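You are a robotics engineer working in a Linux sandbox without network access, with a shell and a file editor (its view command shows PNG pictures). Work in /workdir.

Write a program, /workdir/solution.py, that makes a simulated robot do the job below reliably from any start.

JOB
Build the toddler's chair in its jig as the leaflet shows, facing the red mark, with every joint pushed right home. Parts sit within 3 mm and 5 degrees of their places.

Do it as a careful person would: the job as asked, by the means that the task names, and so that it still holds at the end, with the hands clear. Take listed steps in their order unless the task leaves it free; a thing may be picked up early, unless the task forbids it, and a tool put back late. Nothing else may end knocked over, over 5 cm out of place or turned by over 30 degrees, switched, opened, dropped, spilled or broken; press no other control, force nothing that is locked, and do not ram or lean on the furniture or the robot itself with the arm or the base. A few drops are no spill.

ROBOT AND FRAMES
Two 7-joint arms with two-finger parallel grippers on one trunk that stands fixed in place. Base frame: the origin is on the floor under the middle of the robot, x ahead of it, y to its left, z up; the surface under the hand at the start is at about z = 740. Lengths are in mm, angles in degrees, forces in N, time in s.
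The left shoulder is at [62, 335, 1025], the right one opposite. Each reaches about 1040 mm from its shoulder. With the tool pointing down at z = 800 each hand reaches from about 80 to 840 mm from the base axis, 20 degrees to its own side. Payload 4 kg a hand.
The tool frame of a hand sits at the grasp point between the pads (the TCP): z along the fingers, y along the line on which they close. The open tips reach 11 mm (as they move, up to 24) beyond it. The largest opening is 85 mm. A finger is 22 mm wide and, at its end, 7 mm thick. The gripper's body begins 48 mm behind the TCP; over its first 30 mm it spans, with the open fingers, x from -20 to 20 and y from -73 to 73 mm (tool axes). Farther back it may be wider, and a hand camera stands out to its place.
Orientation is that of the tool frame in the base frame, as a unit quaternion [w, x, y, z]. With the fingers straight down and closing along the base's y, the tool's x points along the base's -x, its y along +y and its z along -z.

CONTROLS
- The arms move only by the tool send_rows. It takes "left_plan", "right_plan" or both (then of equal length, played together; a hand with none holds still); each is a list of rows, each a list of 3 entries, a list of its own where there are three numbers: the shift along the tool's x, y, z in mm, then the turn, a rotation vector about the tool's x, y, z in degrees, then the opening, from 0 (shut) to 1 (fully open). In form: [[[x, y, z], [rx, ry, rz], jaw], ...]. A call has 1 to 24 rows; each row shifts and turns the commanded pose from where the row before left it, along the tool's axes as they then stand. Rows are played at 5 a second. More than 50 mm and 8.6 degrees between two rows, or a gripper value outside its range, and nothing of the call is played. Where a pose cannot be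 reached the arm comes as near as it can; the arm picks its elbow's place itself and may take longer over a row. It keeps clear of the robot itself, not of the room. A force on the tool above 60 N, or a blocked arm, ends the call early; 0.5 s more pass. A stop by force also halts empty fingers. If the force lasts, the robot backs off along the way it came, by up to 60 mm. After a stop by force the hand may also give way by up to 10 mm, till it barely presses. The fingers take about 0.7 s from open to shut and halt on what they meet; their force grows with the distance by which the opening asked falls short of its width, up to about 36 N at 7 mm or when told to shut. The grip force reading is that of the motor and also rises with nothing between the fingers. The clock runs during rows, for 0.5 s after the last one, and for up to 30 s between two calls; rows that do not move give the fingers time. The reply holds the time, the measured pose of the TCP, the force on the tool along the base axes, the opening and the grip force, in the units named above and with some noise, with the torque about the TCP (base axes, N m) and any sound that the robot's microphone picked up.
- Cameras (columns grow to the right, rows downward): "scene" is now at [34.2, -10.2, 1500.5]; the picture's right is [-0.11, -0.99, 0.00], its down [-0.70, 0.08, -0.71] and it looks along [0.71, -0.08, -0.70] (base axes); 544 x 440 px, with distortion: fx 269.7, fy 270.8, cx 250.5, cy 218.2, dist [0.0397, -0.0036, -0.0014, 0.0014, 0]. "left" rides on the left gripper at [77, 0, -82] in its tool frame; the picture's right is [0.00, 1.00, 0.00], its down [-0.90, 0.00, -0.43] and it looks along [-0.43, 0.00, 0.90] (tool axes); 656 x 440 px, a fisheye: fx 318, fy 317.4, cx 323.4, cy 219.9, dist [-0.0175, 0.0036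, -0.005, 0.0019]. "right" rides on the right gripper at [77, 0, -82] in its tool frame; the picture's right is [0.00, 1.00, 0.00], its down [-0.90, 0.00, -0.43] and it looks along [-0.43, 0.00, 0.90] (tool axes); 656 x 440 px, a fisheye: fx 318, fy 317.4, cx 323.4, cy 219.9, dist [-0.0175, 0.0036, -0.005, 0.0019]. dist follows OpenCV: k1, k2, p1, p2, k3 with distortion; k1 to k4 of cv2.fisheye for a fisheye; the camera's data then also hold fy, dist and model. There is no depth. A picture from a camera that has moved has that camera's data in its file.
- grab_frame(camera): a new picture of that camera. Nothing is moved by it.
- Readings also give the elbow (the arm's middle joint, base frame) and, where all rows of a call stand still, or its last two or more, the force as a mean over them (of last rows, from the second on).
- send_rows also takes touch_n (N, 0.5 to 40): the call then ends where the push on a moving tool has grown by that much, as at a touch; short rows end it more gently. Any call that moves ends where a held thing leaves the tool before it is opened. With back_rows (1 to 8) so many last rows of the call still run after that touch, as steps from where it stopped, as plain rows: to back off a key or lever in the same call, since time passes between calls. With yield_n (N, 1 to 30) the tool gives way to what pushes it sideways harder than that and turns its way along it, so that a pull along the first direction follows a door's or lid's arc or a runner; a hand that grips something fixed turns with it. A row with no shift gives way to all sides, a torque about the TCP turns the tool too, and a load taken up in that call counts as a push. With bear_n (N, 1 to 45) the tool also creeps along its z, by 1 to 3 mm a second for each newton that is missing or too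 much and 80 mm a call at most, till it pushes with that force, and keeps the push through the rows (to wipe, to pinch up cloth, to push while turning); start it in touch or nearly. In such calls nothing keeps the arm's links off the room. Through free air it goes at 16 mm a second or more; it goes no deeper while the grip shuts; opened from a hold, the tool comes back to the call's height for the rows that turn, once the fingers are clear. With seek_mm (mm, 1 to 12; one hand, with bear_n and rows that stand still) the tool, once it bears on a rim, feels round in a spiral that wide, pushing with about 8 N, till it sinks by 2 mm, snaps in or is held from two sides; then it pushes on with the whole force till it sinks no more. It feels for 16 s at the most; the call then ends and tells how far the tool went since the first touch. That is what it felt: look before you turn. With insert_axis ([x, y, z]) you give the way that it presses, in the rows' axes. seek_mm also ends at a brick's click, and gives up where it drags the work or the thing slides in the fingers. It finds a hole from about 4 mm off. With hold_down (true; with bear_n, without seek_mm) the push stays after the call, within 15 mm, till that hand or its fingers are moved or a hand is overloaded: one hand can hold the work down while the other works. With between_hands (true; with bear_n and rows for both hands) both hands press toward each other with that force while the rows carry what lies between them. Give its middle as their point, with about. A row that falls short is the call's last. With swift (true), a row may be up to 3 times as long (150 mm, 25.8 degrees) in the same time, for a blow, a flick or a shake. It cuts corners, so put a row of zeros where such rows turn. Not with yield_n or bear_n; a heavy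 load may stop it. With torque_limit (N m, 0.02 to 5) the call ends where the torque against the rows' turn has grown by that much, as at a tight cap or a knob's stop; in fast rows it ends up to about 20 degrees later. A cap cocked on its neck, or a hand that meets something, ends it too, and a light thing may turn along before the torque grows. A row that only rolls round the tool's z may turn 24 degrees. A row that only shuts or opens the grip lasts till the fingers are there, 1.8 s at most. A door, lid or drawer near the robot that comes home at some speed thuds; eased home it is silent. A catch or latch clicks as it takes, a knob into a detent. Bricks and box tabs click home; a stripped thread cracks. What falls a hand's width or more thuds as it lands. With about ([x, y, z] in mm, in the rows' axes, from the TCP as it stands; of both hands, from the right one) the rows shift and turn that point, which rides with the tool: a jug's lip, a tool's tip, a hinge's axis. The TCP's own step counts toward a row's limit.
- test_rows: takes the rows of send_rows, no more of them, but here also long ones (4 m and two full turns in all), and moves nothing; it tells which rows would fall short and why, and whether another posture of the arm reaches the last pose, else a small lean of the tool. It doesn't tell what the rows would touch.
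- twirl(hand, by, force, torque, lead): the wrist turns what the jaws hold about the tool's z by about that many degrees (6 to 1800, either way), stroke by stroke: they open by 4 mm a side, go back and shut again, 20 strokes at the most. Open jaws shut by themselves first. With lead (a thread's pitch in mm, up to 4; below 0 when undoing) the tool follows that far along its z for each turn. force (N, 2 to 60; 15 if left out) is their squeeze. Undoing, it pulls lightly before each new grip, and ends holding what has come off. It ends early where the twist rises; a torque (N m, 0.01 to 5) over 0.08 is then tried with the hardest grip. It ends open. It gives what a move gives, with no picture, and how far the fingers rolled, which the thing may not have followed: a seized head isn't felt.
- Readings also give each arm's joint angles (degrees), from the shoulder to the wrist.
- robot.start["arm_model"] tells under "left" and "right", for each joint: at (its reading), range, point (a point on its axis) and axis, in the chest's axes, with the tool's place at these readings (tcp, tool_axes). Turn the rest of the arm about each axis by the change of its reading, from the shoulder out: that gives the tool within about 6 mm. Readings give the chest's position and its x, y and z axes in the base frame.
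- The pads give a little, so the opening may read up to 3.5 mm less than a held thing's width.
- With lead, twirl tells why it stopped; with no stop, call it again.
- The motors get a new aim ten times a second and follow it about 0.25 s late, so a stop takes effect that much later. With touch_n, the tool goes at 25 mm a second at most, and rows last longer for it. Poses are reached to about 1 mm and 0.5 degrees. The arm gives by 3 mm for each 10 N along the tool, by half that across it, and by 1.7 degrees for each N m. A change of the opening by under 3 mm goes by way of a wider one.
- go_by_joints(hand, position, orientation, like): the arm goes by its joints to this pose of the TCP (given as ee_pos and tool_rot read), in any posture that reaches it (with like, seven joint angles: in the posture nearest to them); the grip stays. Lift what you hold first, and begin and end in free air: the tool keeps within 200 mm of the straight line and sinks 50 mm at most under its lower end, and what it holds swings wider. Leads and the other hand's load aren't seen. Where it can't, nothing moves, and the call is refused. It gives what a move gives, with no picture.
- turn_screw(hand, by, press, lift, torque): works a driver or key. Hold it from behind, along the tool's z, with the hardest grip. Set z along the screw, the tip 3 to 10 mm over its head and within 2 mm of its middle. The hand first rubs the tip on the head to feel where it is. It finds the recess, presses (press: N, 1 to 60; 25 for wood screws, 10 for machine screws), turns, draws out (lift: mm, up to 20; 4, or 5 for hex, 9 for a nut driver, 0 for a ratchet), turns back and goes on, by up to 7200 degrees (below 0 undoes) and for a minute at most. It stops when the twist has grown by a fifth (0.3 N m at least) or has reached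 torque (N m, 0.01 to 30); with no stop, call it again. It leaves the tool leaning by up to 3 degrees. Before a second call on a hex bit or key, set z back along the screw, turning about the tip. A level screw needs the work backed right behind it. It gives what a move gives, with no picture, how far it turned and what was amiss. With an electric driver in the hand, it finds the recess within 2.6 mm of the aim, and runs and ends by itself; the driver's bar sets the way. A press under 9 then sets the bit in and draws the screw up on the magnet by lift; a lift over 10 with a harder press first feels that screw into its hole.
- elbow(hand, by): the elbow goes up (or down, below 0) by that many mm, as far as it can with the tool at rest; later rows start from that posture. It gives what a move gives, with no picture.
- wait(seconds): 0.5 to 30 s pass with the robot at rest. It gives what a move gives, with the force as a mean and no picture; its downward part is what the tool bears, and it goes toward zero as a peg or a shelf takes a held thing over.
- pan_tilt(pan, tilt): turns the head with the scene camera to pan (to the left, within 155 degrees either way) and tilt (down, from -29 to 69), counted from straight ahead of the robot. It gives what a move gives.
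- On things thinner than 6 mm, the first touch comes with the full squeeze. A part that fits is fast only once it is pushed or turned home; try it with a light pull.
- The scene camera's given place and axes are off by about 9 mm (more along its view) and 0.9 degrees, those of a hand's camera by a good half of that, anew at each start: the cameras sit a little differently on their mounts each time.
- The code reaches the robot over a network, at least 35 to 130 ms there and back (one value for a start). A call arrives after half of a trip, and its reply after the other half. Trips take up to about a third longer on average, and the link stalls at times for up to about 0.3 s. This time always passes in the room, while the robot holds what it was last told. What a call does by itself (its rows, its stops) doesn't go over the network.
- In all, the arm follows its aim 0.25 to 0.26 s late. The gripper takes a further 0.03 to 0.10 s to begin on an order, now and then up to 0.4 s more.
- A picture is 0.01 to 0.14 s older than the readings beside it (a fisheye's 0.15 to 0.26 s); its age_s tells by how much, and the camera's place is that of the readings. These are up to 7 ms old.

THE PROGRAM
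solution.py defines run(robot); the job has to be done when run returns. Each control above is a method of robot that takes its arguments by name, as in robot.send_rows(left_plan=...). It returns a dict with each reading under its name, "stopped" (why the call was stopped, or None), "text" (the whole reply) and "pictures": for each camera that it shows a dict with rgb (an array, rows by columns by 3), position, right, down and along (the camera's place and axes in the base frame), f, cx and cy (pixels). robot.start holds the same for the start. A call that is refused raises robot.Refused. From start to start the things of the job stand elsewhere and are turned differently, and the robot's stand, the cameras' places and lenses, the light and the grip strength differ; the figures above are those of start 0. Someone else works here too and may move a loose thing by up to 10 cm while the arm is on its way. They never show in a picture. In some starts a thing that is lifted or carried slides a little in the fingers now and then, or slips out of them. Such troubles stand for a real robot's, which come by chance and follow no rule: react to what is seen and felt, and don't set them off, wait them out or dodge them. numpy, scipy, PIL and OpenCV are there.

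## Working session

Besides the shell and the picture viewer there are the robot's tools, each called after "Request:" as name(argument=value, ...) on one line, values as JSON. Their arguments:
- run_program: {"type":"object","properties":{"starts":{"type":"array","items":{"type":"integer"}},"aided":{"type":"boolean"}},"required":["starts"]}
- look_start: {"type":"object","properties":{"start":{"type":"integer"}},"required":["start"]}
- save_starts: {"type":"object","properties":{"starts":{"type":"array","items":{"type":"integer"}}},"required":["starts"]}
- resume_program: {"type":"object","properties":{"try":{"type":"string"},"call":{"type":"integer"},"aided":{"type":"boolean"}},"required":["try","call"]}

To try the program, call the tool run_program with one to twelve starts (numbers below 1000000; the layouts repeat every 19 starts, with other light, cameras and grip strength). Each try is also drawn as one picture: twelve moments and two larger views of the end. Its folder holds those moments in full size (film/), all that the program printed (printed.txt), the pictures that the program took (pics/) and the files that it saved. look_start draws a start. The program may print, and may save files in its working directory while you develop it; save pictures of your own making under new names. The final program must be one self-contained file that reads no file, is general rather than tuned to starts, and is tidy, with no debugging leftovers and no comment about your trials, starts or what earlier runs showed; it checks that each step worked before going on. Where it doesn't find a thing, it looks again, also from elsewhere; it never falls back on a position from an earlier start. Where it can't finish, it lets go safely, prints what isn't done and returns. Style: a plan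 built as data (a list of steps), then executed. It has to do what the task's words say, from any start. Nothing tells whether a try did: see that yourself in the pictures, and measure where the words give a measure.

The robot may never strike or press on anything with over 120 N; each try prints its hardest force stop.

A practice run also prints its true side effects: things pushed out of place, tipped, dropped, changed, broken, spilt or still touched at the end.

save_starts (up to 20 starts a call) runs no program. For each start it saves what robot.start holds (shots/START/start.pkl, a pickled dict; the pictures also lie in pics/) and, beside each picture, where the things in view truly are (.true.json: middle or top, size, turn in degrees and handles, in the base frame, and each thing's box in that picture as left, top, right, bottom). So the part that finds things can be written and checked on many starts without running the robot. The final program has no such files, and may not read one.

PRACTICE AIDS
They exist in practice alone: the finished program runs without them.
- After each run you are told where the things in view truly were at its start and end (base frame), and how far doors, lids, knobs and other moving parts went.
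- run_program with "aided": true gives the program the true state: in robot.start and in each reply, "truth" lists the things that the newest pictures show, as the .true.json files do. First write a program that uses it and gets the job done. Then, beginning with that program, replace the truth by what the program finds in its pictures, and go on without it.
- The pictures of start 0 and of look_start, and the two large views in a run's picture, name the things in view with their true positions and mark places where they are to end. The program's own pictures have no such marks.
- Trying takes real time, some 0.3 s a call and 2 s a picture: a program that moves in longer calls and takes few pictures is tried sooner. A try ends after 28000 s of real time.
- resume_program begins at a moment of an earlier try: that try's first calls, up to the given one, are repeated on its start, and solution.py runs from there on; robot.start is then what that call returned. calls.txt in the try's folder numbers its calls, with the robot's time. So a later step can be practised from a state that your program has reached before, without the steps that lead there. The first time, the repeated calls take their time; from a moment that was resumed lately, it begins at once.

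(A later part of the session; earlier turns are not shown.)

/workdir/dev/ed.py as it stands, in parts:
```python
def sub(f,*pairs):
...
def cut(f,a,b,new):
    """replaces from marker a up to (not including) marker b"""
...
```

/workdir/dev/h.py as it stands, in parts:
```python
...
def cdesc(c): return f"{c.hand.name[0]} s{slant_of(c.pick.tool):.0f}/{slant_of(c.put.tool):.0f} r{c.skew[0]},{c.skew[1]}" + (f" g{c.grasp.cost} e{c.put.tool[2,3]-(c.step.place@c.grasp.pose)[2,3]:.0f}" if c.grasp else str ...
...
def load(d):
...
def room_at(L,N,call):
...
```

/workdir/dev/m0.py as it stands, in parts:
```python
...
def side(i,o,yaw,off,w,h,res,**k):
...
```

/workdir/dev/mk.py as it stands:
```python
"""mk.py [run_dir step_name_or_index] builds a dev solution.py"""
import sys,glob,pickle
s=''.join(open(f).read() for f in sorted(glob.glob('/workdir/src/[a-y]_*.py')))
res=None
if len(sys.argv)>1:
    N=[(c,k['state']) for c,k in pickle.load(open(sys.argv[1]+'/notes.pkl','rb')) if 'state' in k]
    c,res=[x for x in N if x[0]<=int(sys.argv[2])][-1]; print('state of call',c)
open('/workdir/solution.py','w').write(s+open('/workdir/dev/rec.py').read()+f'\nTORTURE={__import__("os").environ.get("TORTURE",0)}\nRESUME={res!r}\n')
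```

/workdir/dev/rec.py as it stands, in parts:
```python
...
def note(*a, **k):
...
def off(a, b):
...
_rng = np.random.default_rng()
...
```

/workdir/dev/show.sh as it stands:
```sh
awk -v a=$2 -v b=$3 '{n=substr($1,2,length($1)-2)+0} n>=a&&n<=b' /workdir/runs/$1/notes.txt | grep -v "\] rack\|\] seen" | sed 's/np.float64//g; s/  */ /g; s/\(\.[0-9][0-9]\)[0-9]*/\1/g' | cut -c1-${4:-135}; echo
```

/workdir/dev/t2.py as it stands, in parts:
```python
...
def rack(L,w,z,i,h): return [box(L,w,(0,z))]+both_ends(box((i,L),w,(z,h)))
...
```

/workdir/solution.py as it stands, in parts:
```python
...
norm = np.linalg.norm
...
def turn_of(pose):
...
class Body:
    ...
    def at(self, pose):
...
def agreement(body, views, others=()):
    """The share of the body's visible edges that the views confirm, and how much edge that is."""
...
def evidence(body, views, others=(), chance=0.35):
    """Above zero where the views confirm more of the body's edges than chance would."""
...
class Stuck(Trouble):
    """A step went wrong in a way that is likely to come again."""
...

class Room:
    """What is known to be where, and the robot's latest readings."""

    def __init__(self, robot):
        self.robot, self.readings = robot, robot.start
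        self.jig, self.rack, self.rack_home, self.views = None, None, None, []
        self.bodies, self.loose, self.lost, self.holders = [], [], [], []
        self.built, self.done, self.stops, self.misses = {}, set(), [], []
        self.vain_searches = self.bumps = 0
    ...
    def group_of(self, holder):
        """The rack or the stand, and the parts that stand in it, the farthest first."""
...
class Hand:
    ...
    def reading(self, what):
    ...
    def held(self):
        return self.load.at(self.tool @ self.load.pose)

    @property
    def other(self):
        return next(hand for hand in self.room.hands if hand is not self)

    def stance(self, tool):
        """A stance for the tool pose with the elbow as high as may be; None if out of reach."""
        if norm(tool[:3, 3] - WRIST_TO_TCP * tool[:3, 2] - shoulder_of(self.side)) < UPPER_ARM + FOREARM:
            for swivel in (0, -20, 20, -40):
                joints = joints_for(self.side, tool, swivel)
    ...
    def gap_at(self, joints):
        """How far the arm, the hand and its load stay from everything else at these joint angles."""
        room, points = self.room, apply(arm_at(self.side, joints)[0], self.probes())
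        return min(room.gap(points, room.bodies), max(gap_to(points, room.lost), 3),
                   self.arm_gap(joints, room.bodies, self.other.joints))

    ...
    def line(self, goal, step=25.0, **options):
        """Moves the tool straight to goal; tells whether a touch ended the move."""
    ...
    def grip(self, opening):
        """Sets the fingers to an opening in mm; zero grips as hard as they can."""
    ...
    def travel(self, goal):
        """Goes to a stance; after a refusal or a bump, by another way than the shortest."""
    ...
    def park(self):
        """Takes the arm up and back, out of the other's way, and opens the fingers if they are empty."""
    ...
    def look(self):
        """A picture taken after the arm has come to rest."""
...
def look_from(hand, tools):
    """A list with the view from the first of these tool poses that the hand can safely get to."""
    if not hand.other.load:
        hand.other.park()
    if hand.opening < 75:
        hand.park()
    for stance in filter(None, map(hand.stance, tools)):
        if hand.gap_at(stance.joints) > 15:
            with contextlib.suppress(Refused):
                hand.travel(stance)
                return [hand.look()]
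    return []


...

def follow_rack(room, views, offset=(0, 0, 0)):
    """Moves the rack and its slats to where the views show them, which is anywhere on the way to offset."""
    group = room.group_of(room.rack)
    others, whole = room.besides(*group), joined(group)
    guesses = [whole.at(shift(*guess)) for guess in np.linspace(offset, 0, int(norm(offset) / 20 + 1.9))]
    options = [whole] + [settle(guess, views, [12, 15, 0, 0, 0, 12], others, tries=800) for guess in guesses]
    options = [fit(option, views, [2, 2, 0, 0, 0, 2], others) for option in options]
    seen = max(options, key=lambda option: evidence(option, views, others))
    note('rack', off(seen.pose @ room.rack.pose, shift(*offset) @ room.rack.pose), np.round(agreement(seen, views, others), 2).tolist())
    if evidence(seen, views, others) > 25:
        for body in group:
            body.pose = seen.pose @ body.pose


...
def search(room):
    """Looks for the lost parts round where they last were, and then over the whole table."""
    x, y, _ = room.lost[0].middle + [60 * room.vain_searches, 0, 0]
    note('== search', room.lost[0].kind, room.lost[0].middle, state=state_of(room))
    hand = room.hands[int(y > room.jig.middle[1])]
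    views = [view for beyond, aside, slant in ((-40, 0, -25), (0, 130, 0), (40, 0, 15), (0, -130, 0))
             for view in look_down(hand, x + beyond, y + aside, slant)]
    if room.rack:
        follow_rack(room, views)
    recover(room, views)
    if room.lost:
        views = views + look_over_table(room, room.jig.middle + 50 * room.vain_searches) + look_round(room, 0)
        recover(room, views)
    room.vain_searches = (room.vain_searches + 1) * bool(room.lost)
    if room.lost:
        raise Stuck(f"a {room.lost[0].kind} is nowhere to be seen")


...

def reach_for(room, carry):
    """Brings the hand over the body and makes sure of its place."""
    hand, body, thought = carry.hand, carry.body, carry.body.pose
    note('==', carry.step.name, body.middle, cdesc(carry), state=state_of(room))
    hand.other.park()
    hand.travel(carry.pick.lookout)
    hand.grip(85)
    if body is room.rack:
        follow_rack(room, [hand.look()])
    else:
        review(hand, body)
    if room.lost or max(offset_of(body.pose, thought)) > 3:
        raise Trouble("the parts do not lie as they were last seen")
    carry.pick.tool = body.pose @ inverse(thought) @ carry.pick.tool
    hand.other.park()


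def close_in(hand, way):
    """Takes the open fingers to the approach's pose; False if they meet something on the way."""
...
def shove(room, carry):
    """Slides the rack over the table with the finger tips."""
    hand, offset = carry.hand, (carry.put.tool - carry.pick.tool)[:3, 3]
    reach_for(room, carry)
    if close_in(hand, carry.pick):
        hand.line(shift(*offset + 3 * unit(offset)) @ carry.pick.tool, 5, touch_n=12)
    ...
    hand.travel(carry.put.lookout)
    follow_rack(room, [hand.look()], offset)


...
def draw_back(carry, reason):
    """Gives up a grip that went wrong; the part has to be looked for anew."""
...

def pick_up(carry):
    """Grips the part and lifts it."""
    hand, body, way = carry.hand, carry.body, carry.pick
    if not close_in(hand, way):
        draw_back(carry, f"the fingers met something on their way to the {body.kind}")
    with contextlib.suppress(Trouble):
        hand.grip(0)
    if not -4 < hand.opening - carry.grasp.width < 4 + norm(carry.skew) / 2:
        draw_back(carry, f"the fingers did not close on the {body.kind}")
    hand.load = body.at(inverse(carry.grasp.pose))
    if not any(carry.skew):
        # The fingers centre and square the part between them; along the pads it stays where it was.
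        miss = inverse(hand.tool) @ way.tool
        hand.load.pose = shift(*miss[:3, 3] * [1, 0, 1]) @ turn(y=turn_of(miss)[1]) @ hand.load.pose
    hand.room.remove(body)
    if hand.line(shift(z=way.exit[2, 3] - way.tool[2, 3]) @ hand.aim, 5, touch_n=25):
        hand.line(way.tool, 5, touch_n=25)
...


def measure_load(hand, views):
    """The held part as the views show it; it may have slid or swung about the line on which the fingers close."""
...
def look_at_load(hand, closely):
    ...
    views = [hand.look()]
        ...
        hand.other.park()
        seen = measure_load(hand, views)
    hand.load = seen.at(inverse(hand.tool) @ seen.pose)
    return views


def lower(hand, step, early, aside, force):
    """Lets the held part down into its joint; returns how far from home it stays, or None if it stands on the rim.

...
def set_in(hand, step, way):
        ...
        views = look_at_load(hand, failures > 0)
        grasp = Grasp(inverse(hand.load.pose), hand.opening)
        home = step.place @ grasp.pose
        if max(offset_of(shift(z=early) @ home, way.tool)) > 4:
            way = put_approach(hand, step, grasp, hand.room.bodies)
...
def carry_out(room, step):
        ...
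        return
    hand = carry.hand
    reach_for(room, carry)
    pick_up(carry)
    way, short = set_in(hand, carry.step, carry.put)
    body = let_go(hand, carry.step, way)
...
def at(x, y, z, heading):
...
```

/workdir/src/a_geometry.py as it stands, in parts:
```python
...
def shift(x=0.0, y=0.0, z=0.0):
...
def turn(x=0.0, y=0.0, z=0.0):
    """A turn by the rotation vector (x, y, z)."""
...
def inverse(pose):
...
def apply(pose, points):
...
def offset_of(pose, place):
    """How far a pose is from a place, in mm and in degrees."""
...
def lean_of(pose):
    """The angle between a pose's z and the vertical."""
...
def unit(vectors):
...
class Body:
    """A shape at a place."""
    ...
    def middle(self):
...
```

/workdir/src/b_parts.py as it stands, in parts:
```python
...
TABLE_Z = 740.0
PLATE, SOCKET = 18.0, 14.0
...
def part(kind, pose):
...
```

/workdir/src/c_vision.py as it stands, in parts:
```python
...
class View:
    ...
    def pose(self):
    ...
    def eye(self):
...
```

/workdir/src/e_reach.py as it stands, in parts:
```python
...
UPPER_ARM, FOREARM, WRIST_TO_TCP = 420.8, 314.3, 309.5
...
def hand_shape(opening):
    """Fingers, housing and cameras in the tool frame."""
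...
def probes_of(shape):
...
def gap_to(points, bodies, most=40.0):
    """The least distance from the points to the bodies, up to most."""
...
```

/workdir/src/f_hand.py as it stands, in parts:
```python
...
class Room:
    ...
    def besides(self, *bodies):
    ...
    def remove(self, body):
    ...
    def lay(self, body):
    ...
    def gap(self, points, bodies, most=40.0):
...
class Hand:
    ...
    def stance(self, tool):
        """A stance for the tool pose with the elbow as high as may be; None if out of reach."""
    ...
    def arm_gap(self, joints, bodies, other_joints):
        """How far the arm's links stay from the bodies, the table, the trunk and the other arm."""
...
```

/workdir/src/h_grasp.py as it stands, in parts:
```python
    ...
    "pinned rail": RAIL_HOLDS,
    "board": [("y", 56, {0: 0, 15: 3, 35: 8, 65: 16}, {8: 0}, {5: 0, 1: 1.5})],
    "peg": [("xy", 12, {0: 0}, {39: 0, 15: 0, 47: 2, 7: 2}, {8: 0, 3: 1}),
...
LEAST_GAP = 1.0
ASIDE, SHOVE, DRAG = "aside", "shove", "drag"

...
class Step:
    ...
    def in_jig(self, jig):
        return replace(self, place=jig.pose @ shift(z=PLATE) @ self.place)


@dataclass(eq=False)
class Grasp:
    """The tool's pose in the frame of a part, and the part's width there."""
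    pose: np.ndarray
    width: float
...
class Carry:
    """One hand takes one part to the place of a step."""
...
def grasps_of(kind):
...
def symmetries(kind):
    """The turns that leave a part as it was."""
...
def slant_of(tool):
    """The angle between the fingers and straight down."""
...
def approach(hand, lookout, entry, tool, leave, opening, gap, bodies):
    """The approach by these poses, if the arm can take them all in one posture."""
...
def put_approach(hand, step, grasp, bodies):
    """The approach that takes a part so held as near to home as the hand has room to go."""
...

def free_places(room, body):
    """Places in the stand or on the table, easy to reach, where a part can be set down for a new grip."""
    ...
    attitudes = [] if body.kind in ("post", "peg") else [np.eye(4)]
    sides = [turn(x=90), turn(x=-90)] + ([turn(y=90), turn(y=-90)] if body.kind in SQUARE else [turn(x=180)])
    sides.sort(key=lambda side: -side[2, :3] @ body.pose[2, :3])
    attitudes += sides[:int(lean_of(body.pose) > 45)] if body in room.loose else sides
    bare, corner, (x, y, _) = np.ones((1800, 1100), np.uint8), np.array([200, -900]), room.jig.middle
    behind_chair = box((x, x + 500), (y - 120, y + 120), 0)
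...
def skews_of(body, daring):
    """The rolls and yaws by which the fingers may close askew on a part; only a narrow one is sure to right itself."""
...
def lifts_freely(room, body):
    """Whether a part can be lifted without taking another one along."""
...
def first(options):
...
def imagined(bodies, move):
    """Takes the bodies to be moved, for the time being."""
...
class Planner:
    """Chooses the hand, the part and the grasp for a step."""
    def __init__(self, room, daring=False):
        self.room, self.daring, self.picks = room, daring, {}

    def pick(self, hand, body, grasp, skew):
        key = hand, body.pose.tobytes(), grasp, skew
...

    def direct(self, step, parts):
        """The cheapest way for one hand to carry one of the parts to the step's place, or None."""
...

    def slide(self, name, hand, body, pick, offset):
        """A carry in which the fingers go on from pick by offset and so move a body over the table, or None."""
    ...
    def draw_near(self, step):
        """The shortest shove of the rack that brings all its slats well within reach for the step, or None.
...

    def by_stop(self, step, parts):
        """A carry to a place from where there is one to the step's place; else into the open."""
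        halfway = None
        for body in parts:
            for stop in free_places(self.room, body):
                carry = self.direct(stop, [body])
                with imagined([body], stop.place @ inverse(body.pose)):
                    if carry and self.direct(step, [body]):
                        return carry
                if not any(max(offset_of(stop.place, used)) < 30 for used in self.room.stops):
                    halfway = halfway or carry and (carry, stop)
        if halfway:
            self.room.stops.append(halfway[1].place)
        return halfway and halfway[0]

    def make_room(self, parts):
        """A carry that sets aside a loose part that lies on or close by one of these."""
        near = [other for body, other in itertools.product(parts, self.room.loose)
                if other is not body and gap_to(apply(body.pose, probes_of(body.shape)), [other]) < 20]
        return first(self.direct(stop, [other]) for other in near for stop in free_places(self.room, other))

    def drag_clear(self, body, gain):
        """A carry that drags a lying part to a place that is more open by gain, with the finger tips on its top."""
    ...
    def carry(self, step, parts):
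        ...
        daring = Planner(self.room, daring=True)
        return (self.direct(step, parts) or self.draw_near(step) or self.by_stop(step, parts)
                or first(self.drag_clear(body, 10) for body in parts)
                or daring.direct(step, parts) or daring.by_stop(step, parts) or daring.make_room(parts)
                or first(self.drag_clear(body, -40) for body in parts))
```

View /workdir/tmp/a.png

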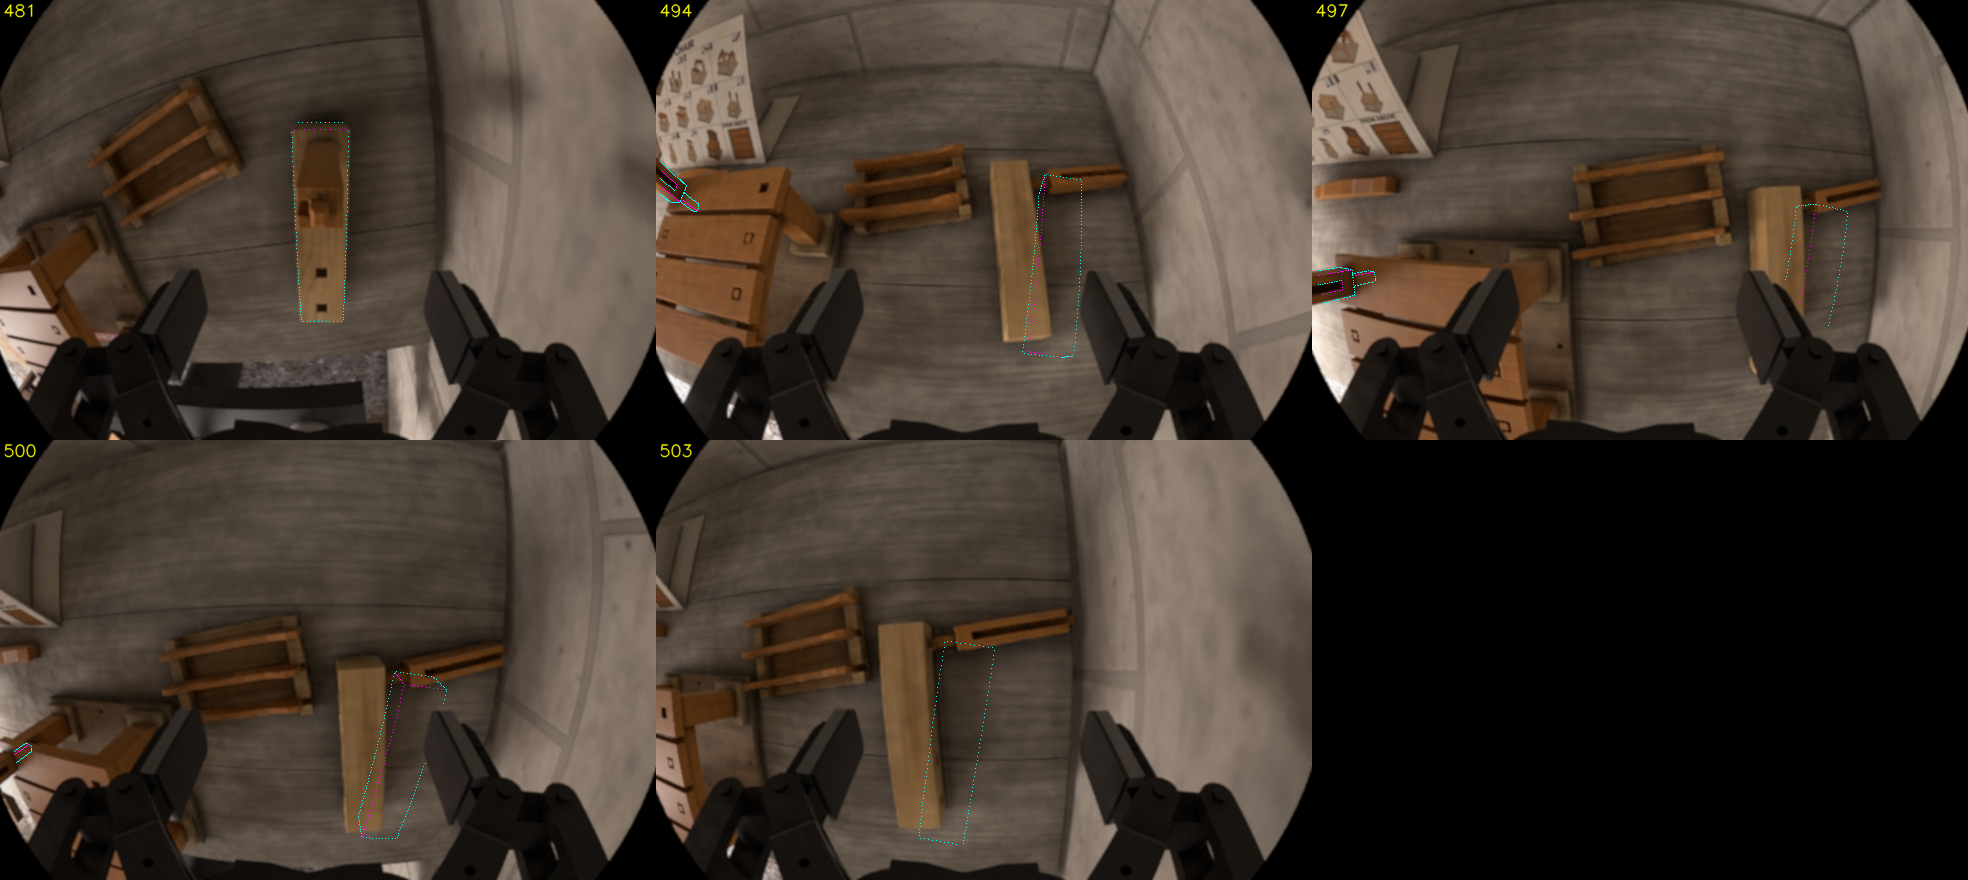

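```bash
cd /workdir; cp -r src tmp/src_bak6; cat src/a_geometry.py; cat dev/ed.py
```

```text
"""Builds the toddler's chair in its jig, step by step as the leaflet shows.

The hand cameras are first calibrated on the jig. Every part is then found by fitting its shape
to the pictures, picked up, measured again in the fingers, set in, pushed home and checked.
Lengths are in mm, angles in degrees, and a pose is a 4 x 4 matrix in the base frame.
"""
import collections
import contextlib
import functools
import itertools
from dataclasses import dataclass, replace

import cv2
import numpy as np
from scipy.optimize import least_squares
from scipy.spatial import ConvexHull
from scipy.spatial.transform import Rotation

# ---------------------------------------------------------------------------- poses and shapes

UP = np.array([0.0, 0.0, 1.0])
norm = np.linalg.norm


def shift(x=0.0, y=0.0, z=0.0):
    pose = np.eye(4)
    pose[:3, 3] = x, y, z
    return pose


def turn(x=0.0, y=0.0, z=0.0):
    """A turn by the rotation vector (x, y, z)."""
    pose = np.eye(4)
    pose[:3, :3] = cv2.Rodrigues(np.radians([float(x), float(y), float(z)]))[0]
    return pose


def nudge(six):
    return shift(*six[:3]) @ turn(*six[3:])


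def inverse(pose):
    back = np.eye(4)
    back[:3, :3] = pose[:3, :3].T
    back[:3, 3] = -pose[:3, 3] @ pose[:3, :3]
    return back


def apply(pose, points):
    return np.asarray(points, float) @ pose[:3, :3].T + pose[:3, 3]


def turn_of(pose):
    return np.degrees(Rotation.from_matrix(pose[:3, :3]).as_rotvec())


def offset_of(pose, place):
    """How far a pose is from a place, in mm and in degrees."""
    return norm(pose[:3, 3] - place[:3, 3]), norm(turn_of(inverse(place) @ pose))


def lean_of(pose):
    """The angle between a pose's z and the vertical."""
    return np.degrees(np.arccos(np.clip(pose[2, 2], -1, 1)))


def heading_of(direction):
    return np.degrees(np.arctan2(direction[1], direction[0]))


def levelled(pose, z):
    """An upright pose at height z with the place and heading of the given one."""
    return shift(*pose[:2, 3], z) @ turn(z=heading_of(pose[:3, 0]))


def unit(vectors):
    return vectors / (norm(vectors, axis=-1, keepdims=True) + 1e-12)


def box(x, y, z):
    """Corners of a box; each span is (low, high) or a half width."""
    spans = [(-span, span) if np.isscalar(span) else span for span in (x, y, z)]
    return np.array(list(itertools.product(*spans)), float)


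def prism(outline, low, high):
    """Corners of an outline in x, y drawn out along z."""
    return np.array([(x, y, z) for x, y in outline for z in (low, high)], float)


def plank(outline, half):
    """Corners of an outline in x, z drawn out along y."""
    return np.array([(x, y, z) for x, z in outline for y in (-half, half)], float)


def both_ends(piece):
    return [piece, piece * [-1, 1, 1]]


class Shape:
    """A solid made of convex pieces, with points sampled along its edges and over its faces."""

    def __init__(self, pieces, spacing=2.5, rounding=1.2):
        self.pieces, self.rounding = pieces, rounding
        self.corners = np.vstack(pieces)
        self.low, self.high = self.corners.min(0), self.corners.max(0)
        self.middle = (self.low + self.high) / 2
        self.radius = norm(self.high - self.low) / 2
        hulls = [ConvexHull(piece) for piece in pieces]
        faces = [np.unique(hull.equations.round(6), axis=0) for hull in hulls]
        most = max(map(len, faces))
        self.planes = np.array([np.resize(face, (most, 4)) for face in faces], np.float32)
        self._sample_edges(hulls, spacing)
        self._sample_faces(hulls)

    def _heights(self, points):
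        """Height of the points over every face, as [piece, face, point]."""
        points = np.asarray(points, np.float32).reshape(-1, 3)
        return self.planes[..., :3] @ points.T + self.planes[..., 3:]

    def distance(self, points):
        """A lower bound of the distance to the solid, negative inside it."""
        return self._heights(points).max(1).min(0).reshape(np.shape(points)[:-1])

    def hides(self, eye, points):
        """Whether the solid lies between the eye and each point."""
        start, end = self._heights(eye) + 0.05, self._heights(points) + 0.05
        cross = start / (start - end + 1e-9)
        enter = np.where(start > 0, np.where(end > 0, 2, cross), 0).max(1)
        leave = np.where(end > 0, cross, 1).min(1)
        return (enter < np.minimum(leave, 1)).any(0)

    def _sample_edges(self, hulls, spacing):
        points, along = [], []
        for hull in hulls:
            for one, neighbours in enumerate(hull.neighbors):
                for other in neighbours[neighbours > one]:
                    if hull.equations[one, :3] @ hull.equations[other, :3] < 0.995:
                        a, b = hull.points[np.intersect1d(*hull.simplices[[one, other]])]
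                        count = int(round(norm(b - a) / spacing))
                        points += [a + (b - a) * (i + 0.5) / count for i in range(count)]
                        along += [unit(b - a)] * count
        _, first = np.unique(np.round(points, 1), axis=0, return_index=True)
        points, along = np.array(points)[first], np.array(along)[first]
        # The share of a small ring round an edge that is solid gives the angle between its faces.
        across = unit(np.cross(along, [0.31, 0.53, 0.79]))
        angles = np.linspace(0, 2 * np.pi, 48, endpoint=False)[:, None, None]
        ring = np.cos(angles) * across + np.sin(angles) * np.cross(along, across)
        solid = self.distance(points + 0.3 * ring) < 1e-3
        share = solid.mean(0)
        real = (abs(share - 0.5) > 0.035) & (share < 0.9)
        self.edge_points, self.edge_along = points[real], along[real]
        self.edge_out = -unit((ring * solid[..., None]).sum(0))[real]
        self.edge_angle = 360 * share[real]

    def _sample_faces(self, hulls, count=700):
        chance = np.random.default_rng(0)
        corners = np.vstack([hull.points[hull.simplices] for hull in hulls])
        out = np.vstack([hull.equations[:, :3] for hull in hulls])
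        area = norm(np.cross(corners[:, 1] - corners[:, 0], corners[:, 2] - corners[:, 0]), axis=1)
        which = chance.choice(len(area), count, p=area / area.sum())
        points = (chance.dirichlet([1, 1, 1], count)[..., None] * corners[which]).sum(1)
        self.skin = points[self.distance(points + 0.2 * out[which]) > 0.1]
        self.core = points - 2 * out[which]


@dataclass(eq=False)
class Body:
    """A shape at a place."""
    kind: str
    shape: Shape
    pose: np.ndarray

    @property
    def middle(self):
        return apply(self.pose, self.shape.middle)

    def at(self, pose):
        return Body(self.kind, self.shape, pose)

    def distance(self, points):
        return self.shape.distance(apply(inverse(self.pose), points))

    def overlaps(self, other):
        """Whether a good share of either body lies within the other."""
        if norm(self.middle - other.middle) > self.shape.radius + other.shape.radius:
            return False
        return any((a.distance(apply(b.pose, b.shape.core)) < 0).mean() > 0.05
                   for a, b in ((self, other), (other, self)))

    def hides(self, eye, points):
        off_ray = norm(np.cross(unit(points - eye), self.middle - eye), axis=1)
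        hidden = off_ray < self.shape.radius
        if hidden.any():
            back = inverse(self.pose)
            hidden[hidden] = self.shape.hides(apply(back, eye), apply(back, points[hidden]))
        return hidden


def pieces_of(bodies):
    """The corners of all the bodies' convex pieces."""
    return [apply(body.pose, piece) for body in bodies for piece in body.shape.pieces]


def joined(bodies):
    return Body(bodies[0].kind, Shape(pieces_of(bodies)), np.eye(4))


def sub(f,*pairs):
    p='/workdir/src/'+[x for x in __import__('os').listdir('/workdir/src') if x.startswith(f+'_')][0] if len(f)==1 else f
    s=open(p).read()
    for a,b in zip(pairs[::2],pairs[1::2]):
        assert s.count(a)==1,(f,s.count(a),a)
        s=s.replace(a,b)
    open(p,'w').write(s)

def cut(f,a,b,new):
    """replaces from marker a up to (not including) marker b"""
    p='/workdir/src/'+[x for x in __import__('os').listdir('/workdir/src') if x.startswith(f+'_')][0]
    s=open(p).read(); assert s.count(a)==1,(f,s.count(a),a); i=s.index(a); j=s.index(b,i+1) if b else len(s)
    open(p,'w').write(s[:i]+new+s[j:])
```

```bash
cd /workdir; export OMP_NUM_THREADS=1; cat > tmp/e.py <<'E'
exec(open('dev/ed.py').read())
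sub('h','ASIDE, SHOVE, DRAG = "aside", "shove", "drag"','ASIDE, OFFER, SHOVE, DRAG = "aside", "offer", "shove", "drag"',
'''    "board": [("y", 56, {0: 0, 15: 3, 35: 8, 65: 16}, {8: 0}, {5: 0, 1: 1.5})],''',
'''    "board": [("y", 56, {0: 0, 15: 3, 35: 8, 65: 16}, {8: 0}, {5: 0, 1: 1.5}),
              ("z", 16, {65: 4}, {8: 0}, {-4: 0})],''',
'''    sides.sort(key=lambda side: -side[2, :3] @ body.pose[2, :3])
    attitudes += sides[:int(lean_of(body.pose) > 45)] if body in room.loose else sides
''','''    attitudes += sorted(sides, key=lambda side: -side[2, :3] @ body.pose[2, :3])[:count]
''',
'''    sides = [turn(x=90)''','''    count = int(lean_of(body.pose) > 45) if body in room.loose and lean_of(body.pose) < 135 else None
    sides = [turn(x=90)''',
'''def free_places(room, body):''','''def passes_by(kind, grasp, other):
    """Whether a hand can come straight to its grasp on a part that the other hand holds."""
    holder, body = Body("hand", hand_shape(round(other.width)), other.pose), part(kind, np.eye(4))
    probes = probes_of(hand_shape(round(grasp.width + 14)))
    way = (apply(grasp.pose @ shift(z=-back), probes) for back in range(0, 130, 12))
    return all(gap_to(points, [holder], 15) > 12 and gap_to(points, [body], 5) > 3 for points in way)


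def meeting(giver, body, given, taken):
    """The approaches of both hands to a place in the air where one takes a part from the other, or None."""
    room, (x, y, _) = giver.room, giver.room.jig.middle
    wrists = [apply(grasp.pose, [0, 0, -WRIST_TO_TCP]) - body.shape.middle for grasp in (given, taken)]
    left, ahead = giver.side * unit(wrists[0] - wrists[1]), giver.side * unit(np.cross(*wrists))
    between = shift(*body.shape.middle)
    between[:3, :3] = np.column_stack([ahead, left, np.cross(ahead, left)])
    bodies, aside = room.besides(body), 270 * np.sign(body.middle[1] - y)
    spots = itertools.product((x - 40, x + 60), (y + aside, y - aside, y), TABLE_Z + np.array([170, 260, 380]))
    for spot, pitch, roll, yaw in itertools.product(spots, (-15, -40, 10), (0, -25, 25), (0, -35, 35)):
        place = shift(*spot) @ turn(z=yaw) @ turn(x=roll) @ turn(y=pitch) @ inverse(between)
        ways = []
        for hand, grasp in ((giver, given), (giver.other, taken)):
            tool, back = place @ grasp.pose, place @ grasp.pose @ shift(z=-130)
            points = np.vstack([apply(tool, probes_of(hand_shape(85))), apply(place, body.shape.corners)])
            if hand.stance(tool) and room.gap(points, bodies) > 30:
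                ways.append(approach(hand, back, back, tool, back, grasp.width + 14, 15, bodies))
        if len(ways) == 2 and all(ways):
            if all(hand.arm_gap(own.entry.joints, bodies, hand.other.stance(other.tool).joints) > 10
                   for hand, own, other in ((giver, *ways), (giver.other, *ways[::-1]))):
                return ways
    return None


def free_places(room, body):''')
cut('h','    def direct(self, step, parts):','    def slide(self','''    def grips(self, parts):
        """The ways in which a hand might take one of the parts, each with its cost."""
        for body in (body for body in parts if lifts_freely(self.room, body)):
            for grasp, hand in itertools.product(grasps_of(body.kind), self.room.hands):
                slant = slant_of(body.pose @ grasp.pose)
                cost = grasp.cost + slant / 20 + max(0.0, -hand.side * body.middle[1]) / 100
                for roll, yaw in skews_of(body, self.daring) if slant < 80 else []:
                    yield cost + abs(roll) / 3 + abs(yaw) / 2, hand, body, grasp, (roll, yaw)

    def direct(self, step, parts):
        """The cheapest way for one hand to carry one of the parts to the step's place, or None."""
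        alike = step.alike()
        slant_at = functools.cache(lambda same, grasp: slant_of(same.place @ grasp.pose))
        options = [(cost + slant_at(same, grasp) / 10, hand, body, grasp, skew, same)
                   for cost, hand, body, grasp, skew in self.grips(parts) for same in alike if slant_at(same, grasp) < 95]
        best, least = None, np.inf
        for cost, hand, body, grasp, skew, same in sorted(options, key=lambda option: option[0]):
            if cost + 2 > least:
                break
            pick = self.pick(hand, body, grasp, skew)
            put = pick and self.put(hand, same, grasp, body)
            if put:
                total = cost + pick.cost + put.cost + abs(pick.lookout.joints - put.lookout.joints).max() / 120
                if total < least:
                    best, least = Carry(hand, body, grasp, skew, pick, same, put), total
        return best

    def take_over(self, step, giver, body, given):
        """How a hand offers a part so held, and the carry by which the other takes it to the step's place; or None."""
        options = [(grasp.cost + slant_of(same.place @ grasp.pose) / 10, grasp, same)
                   for grasp in grasps_of(step.kind) for same in step.alike() if slant_of(same.place @ grasp.pose) < 50]
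        for cost, grasp, same in sorted(options, key=lambda option: option[0]):
            splayed = abs(grasp.pose[:3, 2] @ given.pose[:3, 2] + 0.2) < 0.75
            if splayed and passes_by(step.kind, grasp, given) and passes_by(step.kind, given, grasp):
                put = self.put(giver.other, same, grasp, body)
                if put and (ways := meeting(giver, body, given, grasp)):
                    offer, pick = replace(ways[0], cost=cost + put.cost), ways[1]
                    return offer, Carry(giver.other, body, grasp, (0, 0), pick, same, put)
        return None

    def by_hand_over(self, step, parts):
        """The cheapest pick after which the other hand can take the part on to the step's place, or None."""
        take_over, options = functools.cache(functools.partial(self.take_over, step)), []
        for cost, hand, body, grasp, skew in sorted(self.grips(parts), key=lambda option: option[0]):
            if len(options) == 8 or take_over.cache_info().currsize == 150:
                break
            pick = self.pick(hand, body, grasp, skew)
            if pick and take_over(hand, body, grasp):
                offer = take_over(hand, body, grasp)[0]
                options.append((cost + pick.cost + offer.cost, Carry(hand, body, grasp, skew, pick, replace(step, name=OFFER), offer)))
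        return min(options, key=lambda option: option[0])[1] if options else None

''')
cut('h','    def by_stop(self, step, parts):','    def make_room(self','''    def by_stop(self, step, parts):
        """A carry to a place from where there is one to the step's place, or None."""
        for body in parts:
            for stop in free_places(self.room, body):
                carry = self.direct(stop, [body])
                with imagined([body], stop.place @ inverse(body.pose)):
                    if carry and self.direct(step, [body]):
                        return carry
        return None

    def set_aside(self, parts):
        """A carry of one of the parts to a free place that was not used in this way before, or None."""
        for body in parts:
            for stop in free_places(self.room, body):
                if all(max(offset_of(stop.place, used)) > 30 for used in self.room.stops):
                    if carry := self.direct(stop, [body]):
                        self.room.stops.append(stop.place)
                        return carry
        return None

''')
cut('h','    def make_room(self','    def drag_clear(self','''    def neighbours(self, parts):
        """The loose parts that lie on or close by one of these."""
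        return [other for body, other in itertools.product(parts, self.room.loose)
                if other is not body and gap_to(apply(body.pose, probes_of(body.shape)), [other]) < 20]

''')
cut('h','        return (self.direct(step, parts) or self.draw_near',None,'''        return (self.direct(step, parts) or self.draw_near(step)
                or self.by_hand_over(step, parts) or self.by_stop(step, parts)
                or first(self.drag_clear(body, 10) for body in parts)
                or daring.direct(step, parts) or daring.by_hand_over(step, parts)
                or daring.set_aside(parts + self.neighbours(parts))
                or first(self.drag_clear(body, -40) for body in parts))


''')
sub('h','''        self.room, self.daring, self.picks = room, daring, {}
''','''        self.room, self.daring, self.picks = room, daring, {}
        self.put = functools.cache(lambda hand, step, grasp, body: put_approach(hand, step, grasp, room.besides(body)))
''','''        return replace(self, place=jig.pose @ shift(z=PLATE) @ self.place)
''','''        return replace(self, place=jig.pose @ shift(z=PLATE) @ self.place)

    @functools.cached_property
    def alike(self):
        """This step with the part turned in each way that makes no difference."""
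        return [replace(self, place=self.place @ symmetry) for symmetry in symmetries(self.kind)]
''','''        alike = step.alike()
''','','for same in alike if','for same in step.alike if','step.alike() if','step.alike if')
E
python tmp/e.py; cat > dev/t43.py <<'E'
exec(open('dev/h.py').read())
for d,c,name in (('031_start46',262,'front rail'),('031_start51',264,'front right leg'),('029_start44',949,'top rail'),('029_start42',1095,'highest slat'),('028_start36',382,'front rail')):
    L,V,N=load('runs/'+d); room,steps=room_at(L,N,c); st=[s for s in steps if s.name==name][0]
    for k,p in [s for cc,s in N if cc<=c][-1]['lost']: room.lay(part(k,np.array(p)))
    if '36' in d: room.remove([b for b in room.loose if b.kind=='top rail'][0])
    for i in range(4):
        t=time.time(); k=Planner(room).carry(st,[b for b in room.loose if b.kind==st.kind])
        print(d,c,k and (k.body.kind,k.step.name,k.pick.tool[:3,3]-k.body.middle,k.hand.name,round(slant_of(k.pick.tool))),round(time.time()-t))
        if k and k.step.name==OFFER:
            o,k2=Planner(room).take_over(st,k.hand,k.body,k.grasp); print('  offer',o.tool[:3,3],o.tool[:3,2],'take',k2.pick.tool[:3,3],k2.pick.tool[:3,2],cdesc(k2)); break
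        if not k or k.step.name==name: break
        k.body.pose=k.step.place
E
python dev/t43.py | sed 's/np.float64//g'
```

```text
031_start46 262 ('plain rail', 'offer', array([ 0.  ,  0.  , 17.92]), 'right', 0) 4
  offer [ 479.62 -273.36  922.2 ] [ 0.56  0.48 -0.68] take [ 532.2  -277.77  935.75] [-0.13 -0.76 -0.64] l s50/0 r0,0 g6 e0
031_start51 264 ('leg', 'offer', array([-1.27,  0.02, 46.68]), 'right', 7) 3
  offer [ 538.65   58.44 1003.88] [ 0.05  0.98 -0.18] take [ 539.68  152.57 1000.02] [ 0.05 -0.98 -0.19] l s79/15 r0,0 g0 e0
029_start44 949 ('top rail', 'drag', array([ 2.66, -0.25, 40.9 ]), 'left', 10) 3
029_start44 949 ('top rail', 'top rail', array([ 0.  , -0.  , 12.55]), 'left', 0) 1
029_start42 1095 ('slat', 'drag', array([-0.19, 81.59, 30.86]), 'left', 40) 6
029_start42 1095 ('slat', 'highest slat', array([-2.21, 46.71, 26.76]), 'left', 45) 2
028_start36 382 ('plain rail', 'drag', array([ 5.51, -3.66, 47.59]), 'left', 10) 7
028_start36 382 ('plain rail', 'front rail', array([ 3.07, 19.32, 18.81]), 'left', 47) 1
```

```bash
cd /workdir; export OMP_NUM_THREADS=1; cat > tmp/e.py <<'E'
exec(open('dev/ed.py').read())
sub('j','''def pick_up(carry):
    """Grips the part and lifts it."""
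    hand, body, way = carry.hand, carry.body, carry.pick
    if not close_in(hand, way):
        draw_back(carry, f"the fingers met something on their way to the {body.kind}")
    with contextlib.suppress(Trouble):
        hand.grip(0)
    if not -4 < hand.opening - carry.grasp.width < 4 + norm(carry.skew) / 2:
        draw_back(carry, f"the fingers did not close on the {body.kind}")
    hand.load = body.at(inverse(carry.grasp.pose))
    if not any(carry.skew):
        # The fingers centre and square the part between them; along the pads it stays where it was.
        miss = inverse(hand.tool) @ way.tool
        hand.load.pose = shift(*miss[:3, 3] * [1, 0, 1]) @ turn(y=turn_of(miss)[1]) @ hand.load.pose
    hand.room.remove(body)
''','''def take_hold(carry):
    """Closes the fingers on the part; False if they meet something on the way or miss it."""
    hand = carry.hand
    if not close_in(hand, carry.pick):
        return False
    with contextlib.suppress(Trouble):
        hand.grip(0)
    if not -4 < hand.opening - carry.grasp.width < 4 + norm(carry.skew) / 2:
        return False
    hand.load = carry.body.at(inverse(carry.grasp.pose))
    if not any(carry.skew):
        # The fingers centre and square the part between them; along the pads it stays where it was.
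        miss = inverse(hand.tool) @ carry.pick.tool
        hand.load.pose = shift(*miss[:3, 3] * [1, 0, 1]) @ turn(y=turn_of(miss)[1]) @ hand.load.pose
    return True


def pick_up(carry):
    """Grips the part and lifts it."""
    hand, body, way = carry.hand, carry.body, carry.pick
    if not take_hold(carry):
        draw_back(carry, f"the fingers did not get hold of the {body.kind}")
    hand.room.remove(body)
''','''def lower(hand, step, early, aside, force):''','''def hand_over(giver, step):
    """Lets the other hand take the held part in a way that suits the step; returns that hand's carry."""
    taker = giver.other
    for _ in range(3):
        taker.park()
        plan = Planner(giver.room).take_over(step, giver, giver.held, giver.grasp)
        if not plan:
            break
        offer, carry = plan
        note('offer', offer.tool[:3, 3], cdesc(carry))
        giver.travel(giver.stance(offer.tool))
        taker.travel(carry.pick.entry)
        giver.held = measure_load(giver, [giver.look(), taker.look()])
        planned, carry.pick.tool = carry.pick.tool, giver.held.pose @ carry.grasp.pose
        if max(offset_of(carry.pick.tool, planned)) < 6:
            leaver, way = (giver, offer) if take_hold(carry) else (taker, carry.pick)
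            note('taken', leaver is giver, taker.opening, off(taker.tool, carry.pick.tool), taker.reading('ft_force'))
            leaver.load = None
            with contextlib.suppress(Trouble):
                leaver.grip(way.opening)
            with contextlib.suppress(Trouble):
                leaver.line(way.exit, 15)
            leaver.line(way.exit)
            leaver.park()
            if taker.load:
                return carry
    raise Stuck(f"the {step.kind} cannot be handed over")


def lower(hand, step, early, aside, force):''',
'''    hand.load = seen.at(inverse(hand.tool) @ seen.pose)
    return views''','''    hand.held = seen
    return views''',
'''        grasp = Grasp(inverse(hand.load.pose), hand.opening)
        home = step.place''','''        grasp = hand.grasp
        home = step.place''',
'''            grasp = Grasp(inverse(hand.load.pose), hand.opening)
            for stop in free_places(room, hand.held):
                way = put_approach(hand, stop, grasp, room.bodies)''','''            hand.other.park()
            for stop in free_places(room, hand.held):
                way = put_approach(hand, stop, hand.grasp, room.bodies)''',
'''    hand = carry.hand
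    reach_for(room, carry)
    pick_up(carry)
''','''    reach_for(room, carry)
    pick_up(carry)
    if carry.step.name == OFFER:
        carry = hand_over(carry.hand, step)
    hand = carry.hand
''')
sub('h','''@dataclass(eq=False)
class Grasp:
    """The tool's pose in the frame of a part, and the part's width there."""
    pose: np.ndarray
    width: float
    cost: float = 0.0


''','')
sub('f','''class Room:''','''@dataclass(eq=False)
class Grasp:
    """The tool's pose in the frame of a part, and the part's width there."""
    pose: np.ndarray
    width: float
    cost: float = 0.0


class Room:''','''        return self.load.at(self.tool @ self.load.pose)
''','''        return self.load.at(self.tool @ self.load.pose)

    @held.setter
    def held(self, body):
        self.load = body.at(inverse(self.tool) @ body.pose)

    @property
    def grasp(self):
        return Grasp(inverse(self.load.pose), self.opening)
''','''        return min(room.gap(points, room.bodies), max(gap_to(points, room.lost), 3),
                   self.arm_gap(joints, room.bodies, self.other.joints))''','''        bodies = room.bodies + ([self.other.held] if self.other.load else [])
        return min(room.gap(points, bodies), max(gap_to(points, room.lost), 3),
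                   self.arm_gap(joints, bodies, self.other.joints))''')
sub('i','''def follow_rack(room, views, offset=(0, 0, 0)):
    """Moves the rack and its slats to where the views show them, which is anywhere on the way to offset."""
    group = room.group_of(room.rack)
''','''def follow(room, holder, views, offset=(0, 0, 0)):
    """Moves the rack or the stand, with its parts, to where the views show it, anywhere on the way to offset."""
    group = room.group_of(holder)
''','''    note('rack', off(seen.pose @ room.rack.pose, shift(*offset) @ room.rack.pose), np.round(agreement(seen, views, others), 2).tolist())
    if evidence(seen, views, others) > 25:
        for body in group:
''','''    note('rack', holder.kind, off(seen.pose @ holder.pose, shift(*offset) @ holder.pose), np.round(agreement(seen, views, others), 2).tolist(), round(evidence(seen, views, others)), round(evidence(whole, views, others)))
    if evidence(seen, views, others) > 25 and (holder is room.rack or max(offset_of(seen.pose @ holder.pose, holder.pose)) > 3):
        for body in group + room.holders * (holder is not room.rack):
''','''    if room.rack:
        follow_rack(room, views)
''','''    for holder in (body for body in room.bodies if body.kind in ("rack", "stand")):
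        follow(room, holder, views)
''')
sub('j','follow_rack(room, [hand.look()])','follow(room, body, [hand.look()])','follow_rack(room, [hand.look()], offset)','follow(room, carry.body, [hand.look()], offset)')
E
python tmp/e.py; cat >> dev/rec.py <<'E'
_carry = Planner.carry
def _forced(self, step, parts):
    return (PASS and _rng.random() < PASS and self.direct(step, parts) and self.by_hand_over(step, parts)) or _carry(self, step, parts)
Planner.carry = _forced
E
sed -i 's/\\nRESUME=/\\nPASS={__import__("os").environ.get("PASS",0)}\\nRESUME=/' dev/mk.py; python dev/mk.py runs/031_start46 262; tail -3 solution.py | cut -c1-100; sed -n 262,264p runs/031_start46/calls.txt | cut -c1-150
```

```text
state of call 262
TORTURE=0
PASS=0
RESUME={'bodies': [('jig', [[0.9999999937297596, -0.00011198428930065992, 5.640982136848919e-09, 529
262 624.0 s grab_frame
263 655.7 s go_by_joints
264 656.7 s wait
```

```bash
cd /workdir; PASS=1 python dev/mk.py runs/031_start46 262
```

```text
state of call 262
```

Request:
resume_program(try="031_start46", call=262, aided=true)

```text
start 46: the program ran to its end; ended at 2366 s after 795 calls; force stops 0; side effects: none; picture: runs/032_start46/film.png
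truly, at the start (base frame, mm): slotted leg middle [404.0, -158.0, 805.0], turned -49.0 degrees; slotted leg middle [392.0, -226.0, 805.0], turned 155.0 degrees; slotted leg middle [406.0, -411.0, 805.0], turned -121.0 degrees; slotted leg middle [415.0, -541.0, 805.0], turned -131.0 degrees; plain rail middle [533.0, -266.0, 757.0], turned 34.0 degrees; plain rail middle [729.0, -516.0, 757.0], turned 6.0 degrees; pinned rail middle [794.0, -64.0, 765.0], turned -32.0 degrees; pinned rail middle [854.0, -265.0, 765.0], turned -53.0 degrees; seat board middle [405.0, 343.0, 748.0], turned -89.0 degrees; seat board middle [493.0, 294.0, 748.0], turned -97.0 degrees; seat board middle [595.0, 335.0, 748.0], turned -91.0 degrees; seat board middle [673.0, 305.0, 748.0], turned -89.0 degrees; square peg middle [490.0, -426.0, 793.0], turned -84.0 degrees; square peg middle [545.0, -420.0, 793.0], turned -84.0 degrees; grooved post middle [620.0, -413.0, 844.0], turned -84.0 degrees; grooved post middle [685.0, -407.0, 844.0], turned 96.0 degrees
truly, at the end (base frame, mm): slotted leg middle [625.0, -90.0, 823.0], turned 90.0 degrees; slotted leg middle [625.0, 100.0, 823.0], turned 180.0 degrees; slotted leg middle [435.0, 100.0, 823.0], turned -90.0 degrees; slotted leg middle [435.0, -90.0, 823.0], turned 0.0 degrees; plain rail middle [435.0, 5.0, 871.0], turned 90.0 degrees; pinned rail middle [530.0, 100.0, 879.0], turned -180.0 degrees; pinned rail middle [530.0, -90.0, 879.0], turned 180.0 degrees; seat board middle [561.0, 5.0, 896.0], turned 90.0 degrees; seat board middle [498.0, 5.0, 896.0], turned -90.0 degrees; seat board middle [435.0, 4.0, 896.0], turned -90.0 degrees; seat board middle [625.0, 5.0, 896.0], turned 90.0 degrees; square peg middle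 [435.0, 100.0, 881.0], turned 0.0 degrees; square peg middle [435.0, -90.0, 881.0], turned 90.0 degrees; grooved post middle [625.0, -90.0, 956.0], turned 90.0 degrees; grooved post middle [625.0, 100.0, 956.0], turned -90.0 degrees; ladder slat middle [625.0, 5.0, 1019.0], turned 90.0 degrees
The chair is built.
```

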